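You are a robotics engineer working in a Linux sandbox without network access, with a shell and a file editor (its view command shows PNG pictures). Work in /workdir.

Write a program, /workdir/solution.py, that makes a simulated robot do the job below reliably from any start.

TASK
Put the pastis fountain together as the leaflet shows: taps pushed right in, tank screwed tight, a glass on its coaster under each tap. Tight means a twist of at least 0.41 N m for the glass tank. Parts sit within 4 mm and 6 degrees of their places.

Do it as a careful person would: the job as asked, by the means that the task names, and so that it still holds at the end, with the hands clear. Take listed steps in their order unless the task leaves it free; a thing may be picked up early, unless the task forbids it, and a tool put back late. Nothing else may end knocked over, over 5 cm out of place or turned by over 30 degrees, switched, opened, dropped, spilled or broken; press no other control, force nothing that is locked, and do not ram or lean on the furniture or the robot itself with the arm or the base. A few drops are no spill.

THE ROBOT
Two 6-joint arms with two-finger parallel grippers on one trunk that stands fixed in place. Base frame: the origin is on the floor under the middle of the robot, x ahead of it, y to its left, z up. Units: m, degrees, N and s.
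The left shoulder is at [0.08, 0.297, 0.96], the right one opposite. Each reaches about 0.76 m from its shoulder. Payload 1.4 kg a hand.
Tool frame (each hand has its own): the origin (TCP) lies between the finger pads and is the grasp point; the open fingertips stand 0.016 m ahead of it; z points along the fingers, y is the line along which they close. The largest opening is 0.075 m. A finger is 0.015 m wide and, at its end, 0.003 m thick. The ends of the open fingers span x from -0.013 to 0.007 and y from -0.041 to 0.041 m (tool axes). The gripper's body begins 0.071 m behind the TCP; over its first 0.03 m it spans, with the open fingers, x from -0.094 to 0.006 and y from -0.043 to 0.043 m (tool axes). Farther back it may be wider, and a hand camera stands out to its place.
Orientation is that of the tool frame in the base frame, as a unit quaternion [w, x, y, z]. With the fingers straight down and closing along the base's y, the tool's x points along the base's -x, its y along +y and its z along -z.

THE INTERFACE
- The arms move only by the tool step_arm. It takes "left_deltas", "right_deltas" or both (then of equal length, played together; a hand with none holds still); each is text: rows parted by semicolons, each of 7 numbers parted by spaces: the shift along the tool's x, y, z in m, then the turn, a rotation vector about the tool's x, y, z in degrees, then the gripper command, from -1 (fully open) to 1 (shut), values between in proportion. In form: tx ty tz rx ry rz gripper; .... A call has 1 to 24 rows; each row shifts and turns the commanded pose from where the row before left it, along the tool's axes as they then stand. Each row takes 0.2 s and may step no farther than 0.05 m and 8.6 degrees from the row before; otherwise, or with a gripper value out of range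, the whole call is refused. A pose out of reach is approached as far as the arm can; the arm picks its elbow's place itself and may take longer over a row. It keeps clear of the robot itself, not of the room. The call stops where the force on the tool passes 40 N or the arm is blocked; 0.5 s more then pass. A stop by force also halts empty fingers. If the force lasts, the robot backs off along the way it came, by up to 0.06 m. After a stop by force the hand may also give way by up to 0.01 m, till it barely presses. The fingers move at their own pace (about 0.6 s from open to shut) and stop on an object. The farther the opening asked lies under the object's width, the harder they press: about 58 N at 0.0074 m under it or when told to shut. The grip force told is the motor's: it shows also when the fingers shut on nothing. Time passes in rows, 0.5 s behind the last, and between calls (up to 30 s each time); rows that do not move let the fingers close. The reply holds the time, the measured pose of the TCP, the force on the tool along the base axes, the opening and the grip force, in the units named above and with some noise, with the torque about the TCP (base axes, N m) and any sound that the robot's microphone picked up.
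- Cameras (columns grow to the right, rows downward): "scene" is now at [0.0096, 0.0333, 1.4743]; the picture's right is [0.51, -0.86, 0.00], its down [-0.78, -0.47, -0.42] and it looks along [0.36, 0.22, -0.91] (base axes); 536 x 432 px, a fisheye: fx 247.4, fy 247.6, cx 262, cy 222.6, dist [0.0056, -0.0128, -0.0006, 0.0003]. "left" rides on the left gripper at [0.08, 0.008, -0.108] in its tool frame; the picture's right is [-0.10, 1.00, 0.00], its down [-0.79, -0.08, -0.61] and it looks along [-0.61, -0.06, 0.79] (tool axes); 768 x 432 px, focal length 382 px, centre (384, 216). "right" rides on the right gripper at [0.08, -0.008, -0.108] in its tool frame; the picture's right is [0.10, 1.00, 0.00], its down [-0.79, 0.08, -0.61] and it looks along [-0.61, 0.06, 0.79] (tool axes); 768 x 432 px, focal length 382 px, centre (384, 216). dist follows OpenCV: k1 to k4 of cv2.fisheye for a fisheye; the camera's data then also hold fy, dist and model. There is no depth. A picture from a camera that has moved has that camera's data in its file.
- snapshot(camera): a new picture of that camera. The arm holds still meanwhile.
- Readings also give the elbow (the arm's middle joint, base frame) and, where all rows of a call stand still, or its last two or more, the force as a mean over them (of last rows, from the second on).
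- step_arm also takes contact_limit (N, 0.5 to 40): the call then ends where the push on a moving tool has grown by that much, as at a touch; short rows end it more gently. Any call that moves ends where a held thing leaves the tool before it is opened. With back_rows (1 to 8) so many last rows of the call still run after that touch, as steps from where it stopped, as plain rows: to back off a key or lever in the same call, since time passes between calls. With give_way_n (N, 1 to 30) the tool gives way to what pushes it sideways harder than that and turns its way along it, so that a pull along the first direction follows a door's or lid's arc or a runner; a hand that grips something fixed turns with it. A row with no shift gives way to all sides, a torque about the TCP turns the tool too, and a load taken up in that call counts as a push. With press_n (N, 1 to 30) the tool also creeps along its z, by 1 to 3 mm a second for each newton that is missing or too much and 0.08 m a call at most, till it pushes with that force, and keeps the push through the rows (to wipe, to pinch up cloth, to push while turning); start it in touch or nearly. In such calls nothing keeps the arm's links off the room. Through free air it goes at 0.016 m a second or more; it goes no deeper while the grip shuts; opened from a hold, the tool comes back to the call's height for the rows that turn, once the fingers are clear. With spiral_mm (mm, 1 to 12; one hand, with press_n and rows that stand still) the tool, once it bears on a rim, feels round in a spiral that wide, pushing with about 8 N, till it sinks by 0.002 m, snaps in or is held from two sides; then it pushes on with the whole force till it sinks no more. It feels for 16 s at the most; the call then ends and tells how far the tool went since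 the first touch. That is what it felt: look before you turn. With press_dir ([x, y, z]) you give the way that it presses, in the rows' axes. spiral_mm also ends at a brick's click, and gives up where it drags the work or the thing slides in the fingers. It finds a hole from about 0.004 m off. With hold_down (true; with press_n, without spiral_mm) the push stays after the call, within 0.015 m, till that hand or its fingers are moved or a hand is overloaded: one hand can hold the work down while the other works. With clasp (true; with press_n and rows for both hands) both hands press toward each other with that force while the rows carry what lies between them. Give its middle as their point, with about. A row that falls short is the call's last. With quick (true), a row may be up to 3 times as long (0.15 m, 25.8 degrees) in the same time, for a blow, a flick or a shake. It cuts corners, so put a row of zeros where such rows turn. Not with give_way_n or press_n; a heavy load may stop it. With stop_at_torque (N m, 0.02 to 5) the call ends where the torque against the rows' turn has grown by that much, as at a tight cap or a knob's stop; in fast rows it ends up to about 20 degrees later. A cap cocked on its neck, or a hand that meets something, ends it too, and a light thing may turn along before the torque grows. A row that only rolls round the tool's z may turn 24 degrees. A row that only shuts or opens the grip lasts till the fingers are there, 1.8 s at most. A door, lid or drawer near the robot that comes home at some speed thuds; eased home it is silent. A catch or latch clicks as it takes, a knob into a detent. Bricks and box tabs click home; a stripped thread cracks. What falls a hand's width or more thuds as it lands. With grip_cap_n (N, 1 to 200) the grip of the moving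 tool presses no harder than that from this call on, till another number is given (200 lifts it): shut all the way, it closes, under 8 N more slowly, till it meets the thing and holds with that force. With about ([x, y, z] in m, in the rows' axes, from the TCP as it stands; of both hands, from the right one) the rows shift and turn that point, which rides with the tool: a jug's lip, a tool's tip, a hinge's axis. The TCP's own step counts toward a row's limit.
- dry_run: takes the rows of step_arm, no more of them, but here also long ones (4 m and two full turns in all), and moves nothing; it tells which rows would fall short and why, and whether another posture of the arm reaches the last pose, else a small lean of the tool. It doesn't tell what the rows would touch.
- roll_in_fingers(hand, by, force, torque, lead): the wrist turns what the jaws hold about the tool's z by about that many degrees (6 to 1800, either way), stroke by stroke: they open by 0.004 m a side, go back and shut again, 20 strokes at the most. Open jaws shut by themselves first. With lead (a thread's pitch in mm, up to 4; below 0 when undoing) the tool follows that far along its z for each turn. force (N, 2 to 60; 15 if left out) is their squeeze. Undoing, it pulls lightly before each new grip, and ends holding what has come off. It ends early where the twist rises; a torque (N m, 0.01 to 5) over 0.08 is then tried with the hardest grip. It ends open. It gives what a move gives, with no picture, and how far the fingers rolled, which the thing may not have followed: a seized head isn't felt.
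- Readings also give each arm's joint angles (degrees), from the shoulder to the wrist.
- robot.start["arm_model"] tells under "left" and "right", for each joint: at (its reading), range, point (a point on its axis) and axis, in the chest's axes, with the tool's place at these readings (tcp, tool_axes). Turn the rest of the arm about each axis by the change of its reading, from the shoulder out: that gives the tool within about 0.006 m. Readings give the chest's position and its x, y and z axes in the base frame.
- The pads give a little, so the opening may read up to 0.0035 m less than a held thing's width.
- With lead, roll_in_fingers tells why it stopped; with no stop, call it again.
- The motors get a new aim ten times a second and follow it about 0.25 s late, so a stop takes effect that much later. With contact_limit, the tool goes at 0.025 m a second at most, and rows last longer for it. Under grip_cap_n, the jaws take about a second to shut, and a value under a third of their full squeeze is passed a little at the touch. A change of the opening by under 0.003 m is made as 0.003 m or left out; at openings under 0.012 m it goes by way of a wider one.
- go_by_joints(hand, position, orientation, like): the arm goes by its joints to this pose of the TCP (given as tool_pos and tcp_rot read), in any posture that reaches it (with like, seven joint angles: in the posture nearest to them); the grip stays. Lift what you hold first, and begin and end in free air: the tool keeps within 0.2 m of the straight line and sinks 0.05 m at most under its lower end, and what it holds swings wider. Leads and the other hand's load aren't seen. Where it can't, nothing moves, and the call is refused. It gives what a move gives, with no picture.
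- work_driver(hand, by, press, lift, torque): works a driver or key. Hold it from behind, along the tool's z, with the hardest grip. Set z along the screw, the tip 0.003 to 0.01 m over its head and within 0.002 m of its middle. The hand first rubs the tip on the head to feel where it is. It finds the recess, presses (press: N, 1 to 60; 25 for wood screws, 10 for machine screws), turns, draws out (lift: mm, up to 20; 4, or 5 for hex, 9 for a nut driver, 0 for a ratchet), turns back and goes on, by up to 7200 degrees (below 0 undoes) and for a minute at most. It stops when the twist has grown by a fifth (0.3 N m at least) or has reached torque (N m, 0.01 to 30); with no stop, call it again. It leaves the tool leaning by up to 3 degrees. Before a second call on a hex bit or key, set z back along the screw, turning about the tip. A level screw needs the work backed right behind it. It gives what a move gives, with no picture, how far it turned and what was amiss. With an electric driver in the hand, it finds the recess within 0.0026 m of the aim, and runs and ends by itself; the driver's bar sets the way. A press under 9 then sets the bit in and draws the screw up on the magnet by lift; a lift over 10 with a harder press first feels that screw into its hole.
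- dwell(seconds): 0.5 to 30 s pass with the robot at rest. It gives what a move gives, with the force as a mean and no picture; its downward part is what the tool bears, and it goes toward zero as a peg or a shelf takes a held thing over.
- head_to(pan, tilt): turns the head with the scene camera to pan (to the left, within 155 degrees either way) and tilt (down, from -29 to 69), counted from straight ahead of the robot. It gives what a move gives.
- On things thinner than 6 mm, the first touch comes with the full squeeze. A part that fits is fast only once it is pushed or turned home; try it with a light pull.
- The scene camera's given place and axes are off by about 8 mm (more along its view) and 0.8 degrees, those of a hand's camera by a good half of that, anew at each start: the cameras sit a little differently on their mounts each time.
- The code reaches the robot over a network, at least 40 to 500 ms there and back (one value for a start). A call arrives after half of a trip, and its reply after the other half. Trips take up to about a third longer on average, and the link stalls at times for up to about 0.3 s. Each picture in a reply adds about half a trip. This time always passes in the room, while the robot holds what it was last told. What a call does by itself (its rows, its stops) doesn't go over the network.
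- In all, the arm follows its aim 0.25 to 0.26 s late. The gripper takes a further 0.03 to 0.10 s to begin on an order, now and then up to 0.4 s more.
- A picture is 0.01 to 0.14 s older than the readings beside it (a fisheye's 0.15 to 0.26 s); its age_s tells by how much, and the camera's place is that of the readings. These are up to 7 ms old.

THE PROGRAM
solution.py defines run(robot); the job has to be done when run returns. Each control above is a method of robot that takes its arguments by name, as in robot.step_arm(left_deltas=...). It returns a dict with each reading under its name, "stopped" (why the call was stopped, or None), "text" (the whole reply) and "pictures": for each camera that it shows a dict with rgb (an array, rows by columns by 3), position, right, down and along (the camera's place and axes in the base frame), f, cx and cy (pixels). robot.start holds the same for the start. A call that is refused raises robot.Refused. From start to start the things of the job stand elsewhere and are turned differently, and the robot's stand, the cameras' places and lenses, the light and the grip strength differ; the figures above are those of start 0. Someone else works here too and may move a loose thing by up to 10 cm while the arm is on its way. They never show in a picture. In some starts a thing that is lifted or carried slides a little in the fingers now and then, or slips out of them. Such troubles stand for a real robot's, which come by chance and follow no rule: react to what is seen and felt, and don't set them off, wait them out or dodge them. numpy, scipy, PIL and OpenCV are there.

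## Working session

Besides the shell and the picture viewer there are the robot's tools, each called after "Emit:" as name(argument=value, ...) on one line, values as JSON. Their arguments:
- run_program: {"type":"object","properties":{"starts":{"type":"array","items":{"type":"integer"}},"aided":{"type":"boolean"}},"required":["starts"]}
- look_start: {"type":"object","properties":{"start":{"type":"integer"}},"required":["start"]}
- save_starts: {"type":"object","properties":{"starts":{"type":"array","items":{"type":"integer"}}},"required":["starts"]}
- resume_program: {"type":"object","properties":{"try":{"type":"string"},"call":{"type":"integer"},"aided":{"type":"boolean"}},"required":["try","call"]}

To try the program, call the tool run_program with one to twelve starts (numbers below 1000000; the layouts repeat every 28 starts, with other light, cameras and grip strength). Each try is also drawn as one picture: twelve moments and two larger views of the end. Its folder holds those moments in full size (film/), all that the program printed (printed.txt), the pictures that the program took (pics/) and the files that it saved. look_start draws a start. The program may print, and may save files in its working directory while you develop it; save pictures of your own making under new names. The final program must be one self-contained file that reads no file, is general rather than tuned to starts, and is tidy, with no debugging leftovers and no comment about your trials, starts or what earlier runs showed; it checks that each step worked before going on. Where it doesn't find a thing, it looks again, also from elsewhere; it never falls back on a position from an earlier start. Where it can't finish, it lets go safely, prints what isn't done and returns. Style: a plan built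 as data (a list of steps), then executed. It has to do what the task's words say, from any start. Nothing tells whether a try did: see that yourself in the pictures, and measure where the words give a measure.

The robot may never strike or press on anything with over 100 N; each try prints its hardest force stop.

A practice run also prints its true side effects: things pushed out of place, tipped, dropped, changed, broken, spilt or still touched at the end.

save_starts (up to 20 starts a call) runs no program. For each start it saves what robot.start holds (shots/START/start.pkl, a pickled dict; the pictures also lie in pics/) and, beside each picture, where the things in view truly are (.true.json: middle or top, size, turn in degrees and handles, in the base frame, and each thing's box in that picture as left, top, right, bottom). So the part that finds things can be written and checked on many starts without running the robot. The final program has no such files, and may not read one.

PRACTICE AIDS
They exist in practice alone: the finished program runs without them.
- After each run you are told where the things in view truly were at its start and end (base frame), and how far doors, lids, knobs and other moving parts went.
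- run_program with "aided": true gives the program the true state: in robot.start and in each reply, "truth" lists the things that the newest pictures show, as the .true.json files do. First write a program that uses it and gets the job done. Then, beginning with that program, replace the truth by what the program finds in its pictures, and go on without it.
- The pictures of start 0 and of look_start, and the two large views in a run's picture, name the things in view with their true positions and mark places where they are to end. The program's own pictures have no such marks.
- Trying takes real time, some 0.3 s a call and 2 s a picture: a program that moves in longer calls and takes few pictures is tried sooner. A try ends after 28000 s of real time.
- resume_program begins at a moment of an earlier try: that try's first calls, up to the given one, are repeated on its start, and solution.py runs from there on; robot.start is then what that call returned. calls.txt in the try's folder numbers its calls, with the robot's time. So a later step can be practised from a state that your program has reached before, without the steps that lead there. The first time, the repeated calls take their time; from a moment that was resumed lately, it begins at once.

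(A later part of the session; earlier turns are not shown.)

```bash
cd /workdir; cat src/p8_holds.py src/p7_room.py
```

```text
# ---------------------------------------------------------------- choosing holds, and a place for the foot

STAND_OFF = 0.04  # how far back along the fingers a hand stops before it takes a thing
LIFT = 0.03
HEAVY = 0.5  # kg from which the weight of a load counts
EASY_BURDEN, MOST_BURDEN = 9, 15  # degrees of lead that an arm bears with ease, and at all
FOOT_ROOM = 0.01  # the least gap around the foot where it is stood
MOVE_COST, OVERHANG_COST = 2.5, 300  # in units of strain: of moving a thing, and of each metre over the board's edge


class Step:
    """A step of the leaflet: a part goes on a seat, which is given in the frame of an earlier step's part.

    The part enters against the direction out, over a depth, and is pressed home with a force in N. It may end up to
    proud out of the seat, and up to slack aside. Where the part hides its base, a landmark step's part shows the way.
    A screwed part ends lower by the length of its thread, and its hand has to be free to sweep some degrees.
    """

    def __init__(self, name, action, kind, base=None, seat=np.eye(4), depth=0.0, force=2.0, out=UP, proud=0.0035,
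                 slack=0.005, landmark=None, thread=0.0, sweep=0):
        self.name, self.action, self.kind, self.base, self.seat = name, action, kind, base, seat
        self.depth, self.force, self.out, self.proud, self.slack = depth, force, np.array(out, float), proud, slack
        self.marks, self.thread, self.sweep = [landmark, base] if landmark else [base], thread, sweep
        self.hover = depth + thread + 0.02
        self.on_foot = base.on_foot @ seat if base else seat

    @property
    def nose(self):
        """The middle of the part's leading end."""
        return self.out * (self.kind.points @ self.out).min()


ON_BOARD = Step("anything on the board", None, None)


def burden(arm, postures, mass):
    """By how many degrees the aim must lead the tool, in many postures, to bear a mass that hangs under it."""
    points, axes, tools = arm.chain.links(postures)
    leads = 9.81 * mass * np.cross(axes, tools[:, None, :3, 3] - points)[..., 2] / STIFFNESS
    return np.linalg.norm((leads[..., None] * axes).sum(1), axis=1)


def scrapes(tools, opening, level):
    """Whether the hand, at each of many tool poses, leans so far that it gets under a level."""
    bulges = np.array([(0.084, 0, -0.113), (-0.084, opening / 2 + 0.014, -0.062), (-0.084, -opening / 2 - 0.014, -0.062)])
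    return (tools[..., 2, :3] @ bulges.T - [0.024, 0.011, 0.011]).min(-1) + tools[..., 2, 3] < level


def strain(arm, tools, way_out, room=None, opening=FULL_OPENING, skip=None, beside=(), mass=0.0):
    """How awkward it is to stand at tool poses, to back off along the fingers and to leave by a way out with a mass.

    Given a room, nearness to the things in it counts as well.
    """
    postures = arm.chain.solve(np.array([tools, tools @ shift(z=-STAND_OFF), displaced(tools, way_out)]))
    free = leeway(postures).min(0)
    costs = 8 / np.maximum(free, 1) + ((postures[0, ..., 4] - 90) / 50) ** 2 + (postures[0, ..., 5] / 110) ** 2
    costs += (np.maximum(60 - postures[0, ..., 2], 0) / 20) ** 2
    costs[(free < 3) | scrapes(tools, opening, BOARD_HEIGHT - BOARD_THICKNESS * bool(room))] = np.inf
    usable = np.isfinite(costs)
    if mass > HEAVY and usable.any():
        leads = burden(arm, postures[2, usable], mass)
        costs[usable] += np.where(leads < MOST_BURDEN, (np.maximum(leads - EASY_BURDEN, 0) / 1.5) ** 2, np.inf)
        usable = np.isfinite(costs)
    if room and usable.any():
        gaps = room.clearance(arm, postures[:, usable].reshape(-1, 6), opening, None, skip, beside).reshape(3, -1).min(0)
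        costs[usable] += np.where(gaps > 0.002, 0.008 / np.maximum(gaps, 0.002), np.inf)
    return costs


def over_sweep(costs, sweep, axis):
    """For each turn of a round part, the worst of its cost and the costs of a clockwise sweep from there."""
    return np.max([np.roll(costs, count, axis) for count in range(sweep // TURN_STEP + 1)], 0)


class Hold:
    """A way for an arm to take a thing; tool is given in the thing's frame."""

    def __init__(self, arm, thing, grip, tool):
        self.arm, self.thing, self.grip, self.tool = arm, thing, grip, tool


def hold_table(room, thing, step, seats, wary, cap=np.inf):
    """Holds on a thing, with the cost of each for taking it to each of the seats; if wary, with the room around them.

    Picking the thing up counts with a cap at the most.
    """
    holds, table, mass = [], [], thing.kind.mass
    ways_out = (seats[:, :3, :3] @ step.out * step.hover)[:, None, None]
    fallen = toppled(thing.place) or toppled(seats)
    for arm, grip in itertools.product(room.arms.values(), GRIPS[thing.kind] + SIDE_GRIPS.get(thing.kind, []) * fallen):
        leans = np.array(EVERY_LEAN if fallen else grip.leans)
        tools = thing.kind.turns[:, None] @ grip.tools(leans)
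        taking = np.minimum(strain(arm, thing.place @ tools, LIFT * UP, room, grip.opening, mass=mass),
                            np.where(scrapes(thing.place @ tools, grip.opening, BOARD_HEIGHT), np.inf, cap))
        usable = np.isfinite(taking.min(0))
        if usable.any():
            putting = strain(arm, seats[:, None, None] @ tools[:, usable], ways_out, wary and room, grip.opening, thing,
                             mass=mass)
            own = (taking.min(0) + grip.penalty + np.minimum(((leans - 25) / 25) ** 2, 4))[usable]
            table.append(own + over_sweep(putting, step.sweep, 1).min(1))
            holds += [Hold(arm, thing, grip, tools[np.argmin(taking[:, lean]), lean]) for lean in np.flatnonzero(usable)]
    return holds, np.hstack(table) if table else np.zeros((len(seats), 0))


def hold_costs(room, thing, step, seats, wary, cap=np.inf):
    """The cost of the best hold for each of many seats."""
    return np.concatenate([hold_table(room, thing, step, some, wary, cap)[1].min(1, initial=np.inf)
                           for some in np.array_split(seats, len(seats) // 250 + 1)])


def best_hold(room, thing, step, seat):
    """The easiest hold for taking a thing to a seat."""
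    holds, table = hold_table(room, thing, step, seat[None], True)
    if not np.isfinite(table).any():
        raise Missing(thing, "cannot be brought to its place by either hand")
    return holds[np.argmin(table[0])]


def hold_in_place(room, thing, step):
    """The easiest hold on a part that only has to be driven home where it sits."""
    choices = []
    for arm, grip in itertools.product(room.arms.values(), GRIPS[thing.kind]):
        tools = thing.kind.turns[:, None] @ grip.tools(grip.leans)
        costs = over_sweep(strain(arm, thing.place @ tools, 0, room, grip.opening), step.sweep, 0) + grip.penalty
        choices.append((costs.min(), Hold(arm, thing, grip, tools.reshape(-1, 4, 4)[costs.argmin()])))
    cost, hold = min(choices, key=lambda own: own[0])
    if not np.isfinite(cost):
        raise Trouble(f"no hand can get at the {thing.kind.name}")
    return hold


def best_turn(room, arm, load, opening, step, seat):
    """The turn on its seat in which a load (kind, hold) is easiest to put there."""
    kind, hold = load
    way_out = seat[:3, :3] @ step.out * step.hover
    costs = strain(arm, seat @ kind.turns @ inverse(hold), way_out, room, opening, mass=kind.mass)
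    costs = over_sweep(costs, step.sweep, 0)
    if not np.isfinite(costs.min()):
        raise Trouble(f"the {kind.name} cannot be put in its place as it is held")
    return kind.turns[np.argmin(costs)]


def sharing_costs(room, things, steps, seats):
    """For each way to share things out among steps, and each of the steps' seats: the cost of all these steps."""
    costs = {(thing, step): hold_costs(room, thing, step, seats[step], False, np.inf if thing.kind is TAP else 2 * MOVE_COST)
             for thing in things for step in steps}
    orders = list(itertools.permutations(things))
    return orders, np.array([sum(costs[pair] for pair in zip(order, steps)) for order in orders])


def best_part(room, things, steps, foot):
    """Of like things, the one for the first of their steps that leaves the least trouble in all."""
    if len(things) == 1:
        return things[0]
    orders, costs = sharing_costs(room, things, steps, {step: (foot @ step.on_foot)[None] for step in steps})
    if any(toppled(thing.place) for thing in things):
        costs = [sum(stopover(room, thing, step, foot @ step.on_foot)[0] for thing, step in zip(order, steps)) for order in orders]
    return orders[np.argmin(costs)][0]


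def gaps_between(kind, places, other):
    """The gap, seen from above, between another thing and a kind at each of many places on the board."""
    radii = np.hypot(*(kind.points - kind.middle)[:, :2].T)
    points = kind.points[radii > 0.4 * radii.max()][::2] @ places[:, :2, :3].transpose(0, 2, 1) + places[:, None, :2, 3]
    walls = ConvexHull(carry(other.place, other.kind.points)[:, :2]).equations
    inside = np.einsum("nji,nj->ni", places[:, :3, :3], (other.middle - places[:, :3, 3]) * [1, 1, 0]) + 0.008 * UP
    outside = functools.reduce(np.maximum, (points @ wall[:2] + wall[2] for wall in walls))
    return np.minimum(outside.min(1), gap(kind.solids, inside))


def standing(thing):
    return [turn_z(yaw_of(thing.place))]


def lying(thing):
    """The stances of a thing that has fallen over and is only turned about the upright; none for another."""
    if not toppled(thing.place):
        return []
    return min(thing.kind.lying, key=lambda own: abs(own[0] - thing.place)[2, 1:3] @ [0.05, 1], default=[])


def spare_places(room, thing, stances, reserved=()):
    """Places on the board where a thing would rest free in some stances, and how crowded and far away each is."""
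    stances = [shift(z=-carry(stance, thing.kind.points)[:, 2].min()) @ stance for stance in stances]
    spots = grid((-0.13, 0.11), (-0.39, 0.4), 0.02 if len(stances) == 1 else 0.04)
    places = room.board @ np.vstack([displaced(np.array(stances), [*spot, 0]) for spot in spots])
    gaps = np.min([gaps_between(thing.kind, places, other) for other in [*room.things, *reserved] if other is not thing], 0)
    free = (gaps > 0.012) & (overhang(room, thing.kind, places) == 0)
    if not free.any():
        raise Trouble(f"there is no free spot for the {thing.kind.name}")
    return places[free], 0.08 / gaps[free] + 5 * np.linalg.norm(places[free, :3, 3] - thing.middle, axis=1)


def onward_cost(room, thing, place, step, seat):
    """The cost of taking a thing to a seat, were it at another place."""
    trial = room.copy()
    own = trial.things[room.things.index(thing)]
    own.place, own.on_stand = place, False
    return hold_costs(trial, own, step, seat[None], True)[0]


def spare_place(room, thing, stances, reserved=(), step=None, seat=None):
    """The cost of moving a thing to a free place on the board, and on from there to a step's seat; and that place."""
    places, costs = spare_places(room, thing, stances, reserved)
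    rough = costs / 2 + hold_costs(room, thing, ON_BOARD, places, False) / 2
    if step:
        rough += hold_costs(room, Thing(thing.kind, seat @ pose(step.out * step.depth)), ON_BOARD, places, False)
    order = np.argsort(rough)[:min(np.isfinite(rough).sum(), 96)]
    for best in (order[first:first + 12] for first in range(0, len(order), 12)):
        total = costs[best] / 2 + hold_costs(room, thing, ON_BOARD, places[best], True) / 2
        for index in np.flatnonzero(np.isfinite(total) * bool(step)):
            total[index] += onward_cost(room, thing, places[best[index]], step, seat)
        if np.isfinite(total).any():
            return MOVE_COST + total.min(), places[best[np.argmin(total)]]
    return np.inf, places[0]


def stopover(room, thing, step, seat):
    """The cost of bringing a thing to a seat, and a place where to change hands on the way if that helps, else None."""
    choices = [(hold_costs(room, thing, step, seat[None], True)[0], None)]
    for stances in ([] if thing.kind is TAP else standing(thing), lying(thing)):
        if stances and choices[0][0] > 2 * MOVE_COST + 1:
            choices.append(spare_place(room, thing, stances, (), step, seat))
    return min(choices, key=lambda own: own[0])


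def tipping_place(room, thing):
    """A place where a thing that lies on one side would stand so that, once let go, it falls on the other."""
    places, costs = spare_places(room, thing, every_way(turn_x(-12 * np.sign(thing.place[2, 1]))))
    return places[np.argmin(costs + hold_costs(room, thing, ON_BOARD, places, True, 4 * MOVE_COST))]


def foot_costs(room, places, steps):
    """How awkward the work of some steps is, for each of many places of the foot."""
    costs = np.zeros(len(places))
    for kind in sorted(dict.fromkeys(step.kind for step in steps), key=lambda own: own is not TAP):
        own, usable = [step for step in steps if step.kind is kind], np.isfinite(costs)
        if usable.any():
            seats = {step: places[usable] @ step.on_foot for step in own}
            costs[usable] += sharing_costs(room, room.all_of(kind), own, seats)[1].min(0)
    return costs


def overhang(room, kind, places):
    """How far a kind would stand out over the board's edge at each of many places."""
    corners = kind.points[ConvexHull(kind.points).vertices]
    points = (inverse(room.board) @ places)[:, :2] @ np.insert(corners, 3, 1, axis=1).T
    return np.maximum(abs(points).max(2) - BOARD_HALF, 0).max(1)


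def rehearse_moves(room, place):
    """Moves the parts that are in its way, then the foot, to a place; returns the cost and the moves (thing, place)."""
    foot, cost, moves = room.all_of(FOOT)[0], 0.0, []
    for thing in room.things:
        if thing is not foot and gaps_between(FOOT, place[None], thing)[0] < FOOT_ROOM:
            own, thing.place = spare_place(room, thing, lying(thing) or standing(thing), [Thing(FOOT, place)])
            cost += own
            moves.append((thing, thing.place))
    cost += MOVE_COST + hold_costs(room, foot, ON_BOARD, place[None], True)[0] / 2
    hold = best_hold(room, foot, ON_BOARD, place)
    load, foot.hold = (FOOT, inverse(hold.tool)), inverse(hold.tool)
    turn = best_turn(room, hold.arm, load, hold.grip.opening, ON_BOARD, place)
    ends = hold.arm.chain.solve(shift(z=LIFT) @ np.array([foot.place, place @ turn]) @ hold.tool)
    cost += swing_of(hold.arm, room.way(hold.arm, ends, hold.grip.width, load), foot.hold)
    foot.place, foot.hold = place, None
    return cost, moves + [(foot, place)]


def rehearse(room, steps, place=None):
    """The cost of all steps, each part in the way of the next, and the moves that first bring the foot to a place."""
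    trial, fitted = room.copy(), []
    foot = trial.all_of(FOOT)[0]
    try:
        cost, moves = (0.0, []) if place is None else rehearse_moves(trial, place)
        for index, step in enumerate(steps):
            things = [thing for thing in trial.all_of(step.kind) if thing not in fitted]
            thing = best_part(trial, things, [own for own in steps[index:] if own.kind is step.kind], foot.place)
            cost += stopover(trial, thing, step, foot.place @ step.on_foot)[0]
            if not np.isfinite(cost):
                break
            thing.place, thing.on_stand = foot.place @ step.on_foot, False
            fitted.append(thing)
    except Trouble:
        return np.inf, []
    cost += OVERHANG_COST * overhang(room, FOOT, foot.place[None])[0]
    return cost, [(room.things[trial.things.index(thing)], spot) for thing, spot in moves]


def arrangement(room, steps):
    """The moves (thing, place), if any, after which the foot stands where the hands can do the steps best."""
    foot = room.all_of(FOOT)[0]
    spots = grid((-0.1, 0.06), (-0.18, 0.19), 0.015)
    places = room.board @ np.array([shift(*spot) @ turn_z(yaw) for spot in spots for yaw in range(-90, 90, 10)])
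    costs = OVERHANG_COST * overhang(room, FOOT, places)
    for thing in room.things:
        if thing is not foot:
            gaps = gaps_between(FOOT, places, thing)
            price = MOVE_COST + 2 if thing.kind.mass and not thing.on_stand else np.inf
            costs += np.where(gaps < FOOT_ROOM, price, 0.01 / np.maximum(gaps, FOOT_ROOM))
    places, costs = places[costs < 3.5 * MOVE_COST], costs[costs < 3.5 * MOVE_COST]
    costs += foot_costs(room, places, steps)
    places, costs = places[np.isfinite(costs)], costs[np.isfinite(costs)]
    costs += MOVE_COST + hold_costs(room, foot, ON_BOARD, places, False) / 2
    trials = [rehearse(room, steps)]
    while len(trials) < 40 and costs.min(initial=np.inf) < min(cost for cost, _ in trials) - 0.4 * len(trials):
        place = places[np.argmin(costs)]
        trials.append(rehearse(room, steps, place))
        costs[np.linalg.norm((places - place)[:, :2] @ [0.1, 0, 0, 1], axis=1) < 0.025] = np.inf
    cost, moves = min(trials, key=lambda own: own[0])
    if not np.isfinite(cost):
        raise Trouble("there is no place for the foot where the hands can do every step")
    return moves


# ---------------------------------------------------------------- what stands where, and ways between it

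def arm_balls(arm, postures, width, load=None):
    """Centres (by posture) and radii of balls that fill the hand, the forearm and a load (kind, hold)."""
    points, _, tools = arm.chain.links(postures)
    balls = hand_balls(round(width, 3))
    if load:
        balls = np.vstack([balls, np.insert(carry(load[1], load[0].points), 3, 0, axis=1)])
    centres = balls[:, :3] @ tools[:, :3, :3].transpose(0, 2, 1) + tools[:, None, :3, 3]
    shares = np.linspace(0, 1, 7)[:, None]
    forearm = points[:, None, 2] * (1 - shares) + points[:, None, 3] * shares
    return np.concatenate([centres, forearm, points[:, 4:5]], 1), np.r_[balls[:, 3], np.full(8, 0.045)]


class Room:
    """The things on the table, for planning the arms' ways."""

    def __init__(self, arms):
        self.arms, self.things, self.board = arms, [], None

    def copy(self):
        """A room of its own, to try things out in."""
        room = copy.copy(self)
        room.things = [copy.copy(thing) for thing in self.things]
        return room

    def all_of(self, kind):
        return [thing for thing in self.things if thing.kind is kind]

    def height_of(self, thing):
        """How far a thing is over the board."""
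        return carry(inverse(self.board) @ thing.place, thing.kind.points)[:, 2].min()

    def clearance(self, arm, postures, width, load=None, skip=None, beside=None):
        """The least gap (up to 3 cm) between an arm and its surroundings, by posture; the tips' gap counts threefold.

        skip is a thing to leave out; beside lists the postures of the other arm, if not the one that it stands in.
        """
        postures = np.atleast_2d(postures)
        result = np.full(len(postures), -1.0)
        usable = leeway(postures) > -3
        if not usable.any():
            return result
        centres, radii = arm_balls(arm, postures[usable], width, load)
        local = carry(inverse(self.board), centres)
        gaps = np.minimum(BOARD.gap(local), local[..., 2] + 0.012)
        gaps = np.minimum(gaps, np.maximum(0.21 - local[..., 0] + 0.25 * local[..., 2], local[..., 2] - 0.27))
        gaps[:, :-8] = np.minimum(gaps[:, :-8], centres[:, :-8, 0] - 0.17)
        gaps = np.minimum(gaps - radii, 0.03)
        radii = np.broadcast_to(radii, gaps.shape)
        for thing in self.things:
            if thing.hold is None and thing is not skip:
                reach = np.linalg.norm(centres - carry(thing.place, thing.kind.middle), axis=2) - radii
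                near = reach < thing.kind.radius + 0.03
                if near.any():
                    gaps[near] = np.minimum(gaps[near], gap(thing.solids, centres[near]) - radii[near])
        other = self.arms[OTHER[arm.hand]]
        for posture in [other.joints] if beside is None else beside:
            places, sizes = arm_balls(other, posture[None], other.width)
            near = np.linalg.norm(centres - places[0, :-8].mean(0), axis=2) < 0.35
            apart = np.linalg.norm(centres[near][:, None] - places[0], axis=2) - sizes
            gaps[near] = np.minimum(gaps[near], apart.min(1) - radii[near])
        tips = np.flatnonzero(hand_balls(round(width, 3))[:, 2] > -0.01)
        gaps[:, tips] *= 3
        result[usable] = gaps.min(1)
        return result

    def way(self, arm, ends, width, load=None):
        """Postures from one of two end postures to the other, clear of everything."""
        room = np.minimum(self.clearance(arm, ends, width, load) - 0.002, 0.012)
        random, tools = np.random.default_rng(0), arm.chain.tool(ends)
        routes = [ends]
        for index in range(400):
            height = random.uniform(0.01, min(0.04 + index / 500, 0.3))
            aside = random.normal(size=2) * min(index / 2000, 0.08)
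            turn = nudge(np.r_[0, 0, 0, random.normal(size=3) * min(index / 10, 15)])
            shares = [(0.5,), (0.1, 0.9), (0, 0.7), (0.3, 1)][index % 4]
            vias = [shift(*aside, max(height + tools[:, 2, 3].min() - own[2, 3], 0)) @ own @ turn
                    for own in (blend(*tools, share) for share in shares)]
            bent = ends[0] + np.outer(shares, ends[1] - ends[0]) + random.normal(size=(len(shares), 6)) * (5 + index / 30)
            routes += [np.vstack([ends[:1], own, ends[1:]]) for own in (arm.chain.solve(np.array(vias)), bent)]
        routes = [route for route in routes if leeway(route[1:-1]).min(initial=9) > 2]
        for route in sorted(routes, key=lambda own: strides(arm, own).sum() + (swing_of(arm, own, load[1]) if load else 0)):
            postures = spread_over(arm, route, np.linspace(0, 1, int(strides(arm, route).sum() * 4) + 3))
            travelled = np.linspace(0, strides(arm, route).sum(), len(postures)) * 0.003
            needed = np.minimum(np.minimum(room[0] + travelled, room[1] + travelled[::-1]), 0.012)
            if all((self.clearance(arm, postures[part], width, load) >= needed[part]).all()
                   for part in (slice(3, None, 6), slice(None))):
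                return spread_over(arm, route, eased(int(strides(arm, route).sum() + 2.5)))
        raise Trouble(f"there is no clear way for the {arm.hand} arm")


def strides(arm, route):
    """The length of each leg of a route, in rows of a brisk move."""
    shifts = np.linalg.norm(np.diff(arm.chain.tool(route)[:, :3, 3], axis=0), axis=1)
    return np.maximum(shifts / 0.028, np.linalg.norm(np.diff(route, axis=0), axis=1) / 7.5) + 1e-6


def swing_of(arm, route, hold):
    """A cost for how far a route lifts a load over the lower of its ends, and how far it tips it."""
    places = arm.chain.tool(route) @ hold
    return 60 * (places[:, 2, 3].max() - places[[0, -1], 2, 3].min()) + np.degrees(np.arccos(places[:, 2, 2].min().clip(-1, 1))) / 8


def spread_over(arm, route, shares):
    marks = np.r_[0, np.cumsum(strides(arm, route))]
    return np.array([np.interp(shares * marks[-1], marks, column) for column in route.T]).T
```

```bash
cd /workdir; cat src/p4_parts.py; cat dev/t38.py; cat dev/stub.py; cat dev/live.py
```

```text
# ---------------------------------------------------------------- the shapes of the hand and the parts

# a finger's corners in the tool frame; y counts outward from half the opening
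BLADE = [(6.5, -0.8, 12.2), (6.5, 2, 12.2), (-5.9, 0.1, 13.7), (-5.9, 2, 13.7), (8.6, 2.2, -56), (6, 14, -56),
         (-67.9, 3.4, -56), (-67.9, 9.4, -56), (-21.6, 0.3, -4), (-21.6, 3.3, -4)]
WEDGE = [(7.4, 4.9, -11), (6.4, 2.4, -11), (-26, 3.9, -11), (7.7, 23.2, -56), (7.7, 4, -56), (-58, 14.5, -56),
         (-58, 6, -56)]


@functools.lru_cache(64)
def finger_solids(width):
    return [Hull(np.array(corners) * [1, side, 1] + [0, side * width * 500, 0])
            for corners in (BLADE, WEDGE) for side in (1, -1)]


@functools.lru_cache(64)
def hand_screens(hand, width):
    """Solids a little larger than what the hand hides from its camera."""
    half = width * 500
    grown = [Hull([np.add(corner, step) * [1, side, 1] + [0, side * half, 0] for corner in corners
                   for step in ((0.7, 0.7, 0.7), (-0.7, -0.7, 0.7))]) for corners in (BLADE, WEDGE) for side in (1, -1)]
    roots = [box((-90, 9), (side * (half + 1), side * (half + 26)), (-75, -55)) for side in (1, -1)]
    return grown + roots + [box((-90, 9), (SIDE[hand] * (half - 37), SIDE[hand] * (half + 26)), (-90, -62))]


@functools.lru_cache(64)
def hand_balls(width):
    """Balls (x, y, z, radius) in the tool frame that fill the fingers, the gripper and its camera."""
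    chains = [((4.7, 1.5, 14.4), (-4.3, 1.5, 14.4), 1.6, 1.6, 3), ((4.7, 2, 8), (4.5, 3, -11), 2, 3, 4),
              ((-8.5, 2, 8), (-25, 3, -11), 2, 3, 5), ((3.5, 4.5, -18), (-2, 13, -53), 4.5, 11, 5),
              ((-29, 4, -18), (-56, 11, -52), 4, 9, 6), ((-4, 2.5, -3), (-27, 12, -50), 2.5, 10, 6),
              ((-3, 14, -62), (-84, 14, -62), 12, 11, 6)]
    finger = np.vstack([np.linspace((*start, first), (*end, last), count) for start, end, first, last, count in chains])
    balls = [(finger + [0, width * 500, 0, 0]) * [1, side, 1, 1] for side in (1, -1)]
    balls.append([(x, y, -82, 18) for x in np.linspace(-79, -9, 4) for y in np.linspace(-29, 29, 4)])
    balls.append([(-44, 0, -115, 33), (-44, 0, -140, 33), (-44, 0, -166, 40), (-80, 0, -105, 18)])
    balls.append([(84, 0, -113, 24), (58, 0, -120, 12), (35, 0, -124, 12), (10, 0, -128, 12)])
    return np.vstack(balls) / 1000


def squares(*levels):
    """The corners of a square bar along z, from (height, half width) pairs."""
    return [(x * half, y * half, z) for z, half in levels for x in (1, -1) for y in (1, -1)]


TURN_STEP = 15  # degrees between the turns in which a round part is tried


def every_way(stance):
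    return [turn_z(yaw) @ stance for yaw in range(0, 360, TURN_STEP)]


class Kind:
    """A kind of part, with z up in its frame.

    clarity is the share of its outline that pictures usually show, period the turn about z after which it looks
    the same (0: any), stand the solids of the holder that it comes on, and tilts the turns about x in which it
    comes to rest when it falls over.
    """

    def __init__(self, name, solids, mass=0.0, clarity=1.0, period=0, stand=(), tilts=()):
        self.name, self.solids, self.mass, self.clarity = name, solids, mass, clarity
        self.period, self.stand = period, list(stand)
        eyes = np.vstack([np.eye(3), -np.eye(3)]) + 0.3
        points = np.vstack([outline(solids, eye)[0] for eye in eyes])
        self.points = points[np.unique(np.floor(points / 0.007), axis=0, return_index=True)[1]]
        self.middle = (points.min(0) + points.max(0)) / 2
        self.radius = np.linalg.norm(points - self.middle, axis=1).max()
        self.turns = np.array([turn_z(angle) for angle in range(0, 360, period or TURN_STEP)])
        self.standing = [turn_z(yaw) for yaw in range(0, period or 1, 5 if self.radius > 0.1 else TURN_STEP)]
        self.lying = [every_way(turn_x(tilt)) for tilt in tilts]

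    def middles(self, places):
        return places[:, :3, :3] @ self.middle + places[:, :3, 3]

    def stances(self):
        """All the ways in which the part can be turned, in steps."""
        tilted = np.array([turn_z(yaw) @ turn_x(tilt) for tilt in range(0, 181, TURN_STEP)
                           for yaw in np.arange(0, 360, TURN_STEP / max(np.sin(np.radians(tilt)), 0.01))])
        return (tilted[:, None] @ self.turns).reshape(-1, 4, 4) if self.period else tilted


ALONG_X = turn_y(90)
RING = [(32 + 1.1 * np.cos(angle), 18.5 + 1.1 * np.sin(angle)) for angle in np.radians(range(-30, 211, 30))]
FOOT_TOP = 0.018  # the height of the foot's plate
FOOT = Kind("foot", [
    box((-100, 100), (-35, 35), (0, 3)), box((-117.2, 117.2), (-51.7, 51.7), (2.3, 17)),
    Lathe([(0, 18), (26.3, 18), (26.3, 21.5), (15.1, 28), (8, 39.7), (0, 39.7)]),
    Lathe([(0, 38.4), (7.7, 38.4), (12.9, 57.4), (8.9, 85), (6, 110.1), (0, 110.1)]),
    Lathe([(0, 109.1), (5.6, 109.1), (13, 117.9), (13, 122), (0, 122)]),
    Hull(squares((121, 6), (136.7, 6), (139, 4.5))), Lathe(RING, shift(-0.072)), Lathe(RING, shift(0.072))], 1.15, 0.6, 180)
COASTER = Kind("coaster", [rod(24, 0, 1), Lathe([(0, 0.8), (29, 0.8), (29, 14), (26, 14), (24.2, 4), (0, 4)])], 0.03, 0.75)
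GLASS = Kind("glass", [
    Lathe([(0, 0), (21, 0), (28, 74), (0, 74)], clear=True), Lathe([(26.9, 62), (27.1, 62), (27.4, 67), (27.2, 67)]),
    Lathe([(0, 9.8), (19.3, 9.8), (0, 9.9)], clear=True)], 0.1, 0.36, tilts=[84.5])
BLOCK = Kind("block", [
    box((-27.8, 27.8), (-13.8, 13.8), (0, 24)),
    Lathe([(0, 23), (15.5, 23), (15.5, 27), (8.8, 27), (8.8, 37.5), (7.1, 40), (0, 40)]),
    *(box((27 * side, 27.82 * side), (-4.4, 4.4), (7.6, 16.4)) for side in (1, -1))], 0.28, 0.52, 180, tilts=[86.5])
TAP = Kind("tap", [
    Hull(squares((-17, 2.8), (-15.4, 4.5), (0.5, 4.5)), ALONG_X),
    Lathe([(0, 0), (8, 0), (8, 3.2), (4.7, 3.2), (4.7, 37), (0, 37)], ALONG_X),
    Lathe([(0, -6), (7.8, -6), (8.5, 9.3), (2.9, 11.3), (2.9, 15), (0, 15)], shift(0.02)),
    Hull([(20 + x * (2.8 - cut[0]), y * (12.9 - cut[1]), 20.7 + z * (6.4 - cut[2])) for cut in 1.2 - 1.2 * np.eye(3)
          for x, y, z in itertools.product((1, -1), repeat=3)]),
    rod(3.5, 36, 43, ALONG_X), rod(3.5, -16.4, -0.5, shift(0.044))], 0.04, 0.48, 360,
    [box((-15.7, -2), (4.9, 8.8), (-22, 3.5)), box((-15.7, -2), (-8.8, -4.9), (-22, 3.5)),
     box((30.2, 35), (-8.5, 8.5), (-22, -4.9))], tilts=[76, -76])
SEAL = Kind("seal", [Lathe([(10.1, 0), (18.3, 0), (18.3, 5), (10.1, 5)])], 0.005, 0.68, 0,
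            [Lathe([(0, -10), (14, -10), (14, 0), (8, 0), (8, 6), (0, 6)])])
TANK = Kind("tank", [
    Lathe([(0, 0), (17, 0), (17, 12), (20.3, 15), (0, 15)]),
    Lathe([(0, 11), (18, 11), (31.5, 20), (40.2, 30), (45.7, 42), (46.8, 52), (43.7, 63), (34.8, 74), (28.4, 85), (0, 85)],
          clear=True),
    Lathe([(26.2, 85), (28.4, 85), (28.4, 100), (26.2, 100)])], 0.3, 0.57, tilts=[52, 112, 84])
SIEVE = Kind("sieve", [Lathe([(0, 0), (22, 0), (24.7, 4.5), (24.7, 29), (28.5, 29), (28.5, 43), (26.5, 43), (25, 40.5),
                              (25, 32), (21.5, 32), (21.5, 3), (0, 3)])], 0.05, 0.62, tilts=[81.5])
LID = Kind("lid", [
    Lathe([(0, 0), (23.4, 0), (23.4, 6.5), (29.5, 6.5), (29.5, 9.5), (15, 17), (3, 21), (0, 21)]),
    Lathe([(0, 20), (3, 20), (3, 26.7), (8.3, 26.7), (8.3, 37.7), (3.9, 42), (0, 42)])], 0.04, 0.62)
BOARD = box((-165, 165), (-440, 440), (-12, 0))
STANDS = [(SEAL, shift(-0.115, 0.36, 0.01)), (TAP, shift(-0.115, -0.27, 0.022) @ turn_z(-90)),
          (TAP, shift(-0.035, -0.27, 0.022) @ turn_z(-90))]  # where the board holds parts
FITTINGS = [(Kind("holder", kind.stand), place) for kind, place in STANDS] + [(Kind("stud", [rod(8, 0, 12)]), shift(-0.01, 0.31))]


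class Grip:
    """A way to hold a part. The jaws close along the part's y axis turned by a heading, round a point on its x axis.

    Lengths are in mm: floor is how low on the part the fingertips go, depth where on the pads the part's upright
    axis crosses them. force is the squeeze in N. leans are those of the fingers that suit a part that stands.
    All this is given in a frame on the part, if not in its own.
    """

    def __init__(self, width, floor, depth, force, heading=0, x=0, leans=(0, 10, 20, 30, 38, 45, 52), penalty=0.0,
                 frame=np.eye(4)):
        self.width, self.force, self.leans, self.penalty = width / 1000, force, leans, penalty
        self.opening = min(self.width + 0.02, FULL_OPENING)
        self.pad, self.floor = shift(z=depth / 1000), frame @ shift(x / 1000, 0, floor / 1000) @ turn_z(heading)

    def tools(self, leans):
        """The tool's pose in the part's frame for each of some leans."""
        heights = (0.016 - self.pad[2, 3]) * abs(np.cos(np.radians(leans))) + 0.0055 * abs(np.sin(np.radians(leans)))
        pads = np.array([shift(z=height) @ pointing(0, lean) for height, lean in zip(heights, leans)])
        return self.floor @ pads @ inverse(self.pad)


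EVERY_LEAN = range(-116, 125, 8)  # for a part that has fallen over
GRIPS = {
    FOOT: [Grip(12, 124.5, 9, 200, heading, leans=(0, 10, 18, 25, 30, 34, 38, 43)) for heading in (0, 90)],
    COASTER: [Grip(58, 5, 11, 20)],
    GLASS: [Grip(55, 52, 3, 18)],
    BLOCK: [Grip(56, 6, 7, 40, 90), Grip(28, 6, 7, 40, 0, -19, penalty=1.5)],
    TAP: [Grip(width, floor, 10, 200, heading, 20, range(-20, 53, 8), penalty)
          for width, floor, headings, penalty in ((5.6, 13, (90, -90), 0), (25.8, 14, (0, 180), 0.5)) for heading in headings],
    SEAL: [Grip(37, -1.5, 13, 4), Grip(37, 1.2, 14, 4, penalty=2)],
    TANK: [Grip(57, 87, 10, 30)],
    SIEVE: [Grip(57, 31.5, 10, 20)],
    LID: [Grip(16.6, 26, 9, 25)],
}
SIDE_GRIPS = {TAP: [Grip(width, floor, 11, 40, heading, x, penalty=1.5, frame=shift(z=middle / 1000) @ turn_x(roll))
                    for width, floor, x, middle in ((33, -5, 20, 10.5), (9, -4.5, -9, 0))
                    for roll in (90, -90) for heading in (0, 180)]}  # further ways to hold a part that has fallen over
"""offline find on the views of logged searches"""
from replay import *
import glob
def case(R,n,kn,nv=3,reach=.13):
    k=R.state(n);kind=globals()[kn.upper()]
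    if k is None: return
    for v in R.rig.arms.values(): v.load=None
    N=[c for c in sorted(R.F) if c>n][:nv];views=[R.view(c) for c in N]
    m=re.search(r'\n%d +find \w+ \[(.*)\]'%n,R.text);was=np.array([float(x) for x in m[1].split()])
    T=[t for c in N for t in R.truth(c,kind)]
    if not T: return
    L=R.room.all_of(kind);lost=min(L,key=lambda t:max(-min(np.linalg.norm(t.middle-x['centre']) for x in T),-.02)+.01*np.linalg.norm(t.middle-was)) if len(L)>1 else L[0]
    others=[t for t in R.room.things if t is not lost];board=R.room.board;lost.on_stand=False
    solids=[s for o in others for s in o.solids]
    if not os.environ.get('NOMASK'): views=[v.ignoring(solids+moved([BOARD],board)) for v in views]
    spots=grid((-.25,.22),(-.55,.55),.005);near=np.linalg.norm(spots-carry(inverse(board),was)[:2],axis=1)<reach
    free,open_above=(gap(solids,carry(board,np.insert(spots,2,h+.005,axis=1)))>0 for h in (0,FOOT_TOP))
    t0=time.time();fits=loose_fits(kind,1,[(board,spots[near&free]),(board@shift(z=FOOT_TOP),spots[near&~free&open_above])],views,others);nl=len(fits)
    if kind is not FOOT: fits+=askew_fits(kind,board,spots[near],views,others)
    o={}
    for i,(_,_,f) in sorted(enumerate(fits),key=lambda f:-f[1][2].support):
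        th=Thing(kind,f.place);true=any(np.linalg.norm(th.middle-t['centre'])<.011 and abs(tilt_of(f.place)-t['tilt'])<12 for t in T);ov=any(th.overlaps(x,.008) for x in others)
        o.setdefault(('true' if true else 'false')+('-ov' if ov else '')+('' if i<nl else '*'),'%.2f/%d/t%.0f'%(f.support/kind.clarity,f.points,tilt_of(f.place)))
    print(R.name,n,kn,'%.0fs'%(time.time()-t0),o,flush=True)
if __name__=='__main__':
  for d in sorted(glob.glob('/workdir/runs/02[89]*')+glob.glob('/workdir/runs/032*')):
    R=Run(d.split('/')[-1].replace('_start','_'));seen=set()
    if sys.argv[1:] and R.name not in sys.argv[1:]: continue
    for m in re.finditer(r'\n(\d+) +find (\w+) \[',R.text):
        if m[2] not in seen: case(R,int(m[1]),m[2]);seen.add(m[2])
import sys;sys.path.insert(0,'/workdir/dev')
import live
def run(robot): live.go(robot, keep=True)
"""Runs src on the robot with logging, overlays and checkpoints."""
from x1 import *
import cv2,contextlib
_src=open('/workdir/dev/env.py').read();exec(_src[_src.index('def truth'):])
S=types.SimpleNamespace(r=None,log=None,job=None,t0=time.time(),true={},busy=False,tw=[])
def log(*a): print(S.r.n if S.r else '',*a,file=S.log,flush=True)
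def fmt(x,n=1): return '['+' '.join('%.*f'%(n,v) for v in x)+']'
def wrapm(cls,name):
    def deco(f):
        old=getattr(cls,name);setattr(cls,name,lambda s,*a,**k:f(old,s,*a,**k))
    return deco
_refine=sol.refine
def refine_(solids,guess,views,spread,reach=8,pivot=None,screens=(),*a,**k):
    f=_refine(solids,guess,views,spread,reach,pivot,screens,*a,**k);S.fit=f
    if S.busy and not(S.busy[:4]!='find' and reach>20 and f.support<=S.last+.04):
        S.last=f.support
        p=(guess if pivot is None else pivot)[:3,3];D=f.place@inverse(guess)
        log('  ',S.busy,'%.2f n%d'%(f.support,f.points),fmt((carry(D,p)-p)*1000),fmt(spin_of(D)),'sd',fmt(np.sqrt(np.diag(f.covariance))*[1e3,1e3,1e3,1,1,1]))
        try: os.makedirs('fit',exist_ok=True);cv2.imwrite('fit/%03d_%s.jpg'%(S.r.n,S.busy.replace(' ','_')),draw(views[-1],solids,f.place,size=330,screens=screens))
        except Exception as e: log('draw',e)
    return f
sol.refine=refine_
@wrapm(Job,'refit')
def _(old,s,t,*a,**k):
    S.busy='refit '+t[-1].kind.name
    try: return old(s,t,*a,**k)
    finally: S.busy=False
@wrapm(Job,'refit_load')
def _(old,s,arm,*a,**k):
    S.busy='held '+arm.load.kind.name
    try: return old(s,arm,*a,**k)
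    finally: S.busy=False
@wrapm(Job,'offset')
def _(old,s,step):
    o=old(s,step)
    if o[1]<.03 and step is s.next_step(): log('   offset out %.1f aside %.1f turn %.1f'%(o[0]*1000,o[1]*1000,o[2]),true_offset(s,step))
    return o
def true_of(t):
    T=[x for x in S.r.truth or [] if NAMES.get(x['name']) is t.kind]
    if T:
        x=min(T,key=lambda x:np.linalg.norm(x['centre']-t.middle))
        if np.linalg.norm(x['centre']-t.middle)<.03: return x
def true_offset(s,step):
    a,b=true_of(s.parts[step]),true_of(s.parts[step.base])
    if not(a and b): return ''
    P=s.parts[step.base].place;P=turn_z(b['yaw']+180*round((yaw_of(P)-b['yaw'])/180))
    want=carry(P@step.seat,step.kind.middle)-carry(P,step.base.kind.middle)
    return 'true '+fmt((np.array(a['centre'])-b['centre']-want)*1000)+' tilt %s/%s'%(a['tilt'],b['tilt'])
@wrapm(Rig,'call')
def _(old,s,name,**k):
    r=old(s,name,**k)
    if r.get('stopped') or r.get('sound'): log('  !!',r.get('stopped'),r.get('sound'))
    if name=='snapshot':
        for x in r.get('truth') or []:
            if x['name'] in NAMES:
                L=S.true.setdefault(x['name'],[]);c=np.array(x['centre'])
                if not any(np.linalg.norm(c-o)<.008 for o in L):
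                    L.append(c)
                    if S.job.room.board is not None and not any(t.kind is NAMES[x['name']] and np.linalg.norm(t.middle-c)<.012 for t in S.job.room.things) and x['name']!='yellow parts board': log('  ?? truth',x['name'],x['centre'],x['yaw'],x['tilt'])
    return r
@wrapm(Rig,'fingers')
def _(old,s,arm,opening,*a):
    old(s,arm,opening,*a)
    if opening==0 and not getattr(S,'quiet',0): log('   shut w %.1f %.0fN'%(arm.width*1000,s.reply[arm.hand+'_finger_force']))
@wrapm(Rig,'settle')
def _(old,s,arm,goal,free,point=(0,0,0),**k):
    n=S.r.n;old(s,arm,goal,free,point,**k);log('   settle %d'%(S.r.n-n),fmt((carry(arm.tool,point)-carry(goal,point))*1000),fmt(spin_of(arm.tool@inverse(goal))))
@wrapm(Arm,'twist')
def _(old,s,*a):
    t=old(s,*a);S.tw.append(-t);return t
@wrapm(Screwing,'tighten')
def _(old,s,*a):
    S.quiet=1
    try: return old(s,*a)
    finally: S.quiet=0;log('   twist',len(S.tw),' '.join('%.0f'%(100*t) for t in S.tw));S.tw=[]
@wrapm(Threading,'is_home')
def _(old,s,*a):
    o=old(s,*a);log('  NOTE thread',o);return o
@wrapm(Job,'take')
def _(old,s,h,w):
    log('  take',h.thing.kind.name,h.arm.hand,'grip',(GRIPS[h.thing.kind]+SIDE_GRIPS[TAP]).index(h.grip),'lean %.0f'%np.degrees(np.arctan2(-h.tool[2,0],-h.tool[2,2])),fmt(h.thing.middle,3),'tilt %.0f'%tilt_of(h.thing.place));return old(s,h,w)
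@wrapm(Insertion,'stray')
def _(old,s):
    v=old(s)
    if S.r.log[-1][0]!='snapshot': log('   stray',fmt(v*1000))
    return v
@wrapm(Insertion,'approach')
def _(old,s):
    n=S.r.n;o=old(s);log('  approach',(S.r.n-n)//2,'RIM' if o is None else fmt(o*1000));return o
@wrapm(Job,'check')
def _(old,s,step,v):
    log('  check',v.arm.hand);return old(s,step,v)
@wrapm(Job,'survey')
def _(old,s,*a):
    if S.resumed: S.resumed=False;return
    try: old(s,*a)
    except Trouble as e: log('TROUBLE in survey',e);S.troubles.append(str(e));raise
    log('surveyed',' | '.join('%s %s'%(t.kind.name,'%.0f'%(1000*min(np.linalg.norm(c-t.middle) for n,L in S.true.items() if NAMES[n] is t.kind for c in L)) if S.true else fmt(t.middle,3)) for t in s.room.things if t.kind.mass));ck(s,'survey')
_cal=sol.calibrate
def calibrate_(views,*a):
    try: return _cal(views,*a)
    finally:
        if os.environ.get('KEEP',S.keep): dump((views,S.true,None),'survey.pkl')
sol.calibrate=calibrate_;S.keep=False
def ck(s,name):
    with contextlib.redirect_stdout(S.log): checkpoint(S.r,(s.rig,s.room,{k.name:v for k,v in s.parts.items()},[k.name for k in s.done],S.true),name)
@wrapm(Job,'perform')
def _(old,s,step):
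    log('STEP',step.name,'clock %.0f real %.0f'%(S.r.last.get('clock',0),time.time()-S.t0))
    try: old(s,step)
    except (Trouble,ValueError) as e: log('TROUBLE',repr(e),'>'.join([f.name for f in traceback.extract_tb(e.__traceback__) if f.name!='_' and f.name!='<lambda>'][1:]));S.troubles.append('%s: %s'%(step.name,e));raise
    if step not in s.done: return
    if step.kind is FOOT: p=s.parts[step].place;log('  foot at',fmt(p[:2,3],3),'%.0f'%yaw_of(p))
    ck(s,step.name)
    if step.name==S.until: raise SystemExit
@wrapm(Job,'find')
def _(old,s,t):
    log('  find',t.kind.name,fmt(t.middle,3));S.busy='find '+t.kind.name
    try: old(s,t)
    except Trouble as e: log('TROUBLE in find',repr(e));raise
    finally: S.busy=False
    log('  found',fmt(t.middle,3),'tilt %.0f'%tilt_of(t.place),(true_of(t) or {}).get('centre'))
def go(robot,until=None,keep=False,hook=None):
    S.r=r=Logged(robot);S.log=open('log.txt','w');S.troubles=[];S.until=until;S.keep=keep
    st=restore(r)
    if st: r.start=pickle.load(open('/workdir/shots/0/start.pkl','rb'))
    S.job=job=Job(r,leaflet())
    S.resumed=bool(st)
    if st:
        job.rig,job.room,parts,done,S.true=st;job.parts={k:parts[k.name] for k in job.plan if k.name in parts};job.done=[k for k in job.plan if k.name in done];job.lost=[t for t in job.room.things if t.__dict__.pop('is_lost',0)]
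    try:
        if hook: hook(job)
        else: job.run()
    except SystemExit: pass
    except Exception: traceback.print_exc(file=S.log);print(traceback.format_exc()[-300:])
    finally: print('done:',[k.name for k in job.done][-1:],S.troubles,'calls',r.n,'real %.0f cpu %.0f mem %.0f'%(time.time()-S.t0,time.process_time(),__import__('resource').getrusage(0).ru_maxrss/1e3));r.save();S.log.flush()
```

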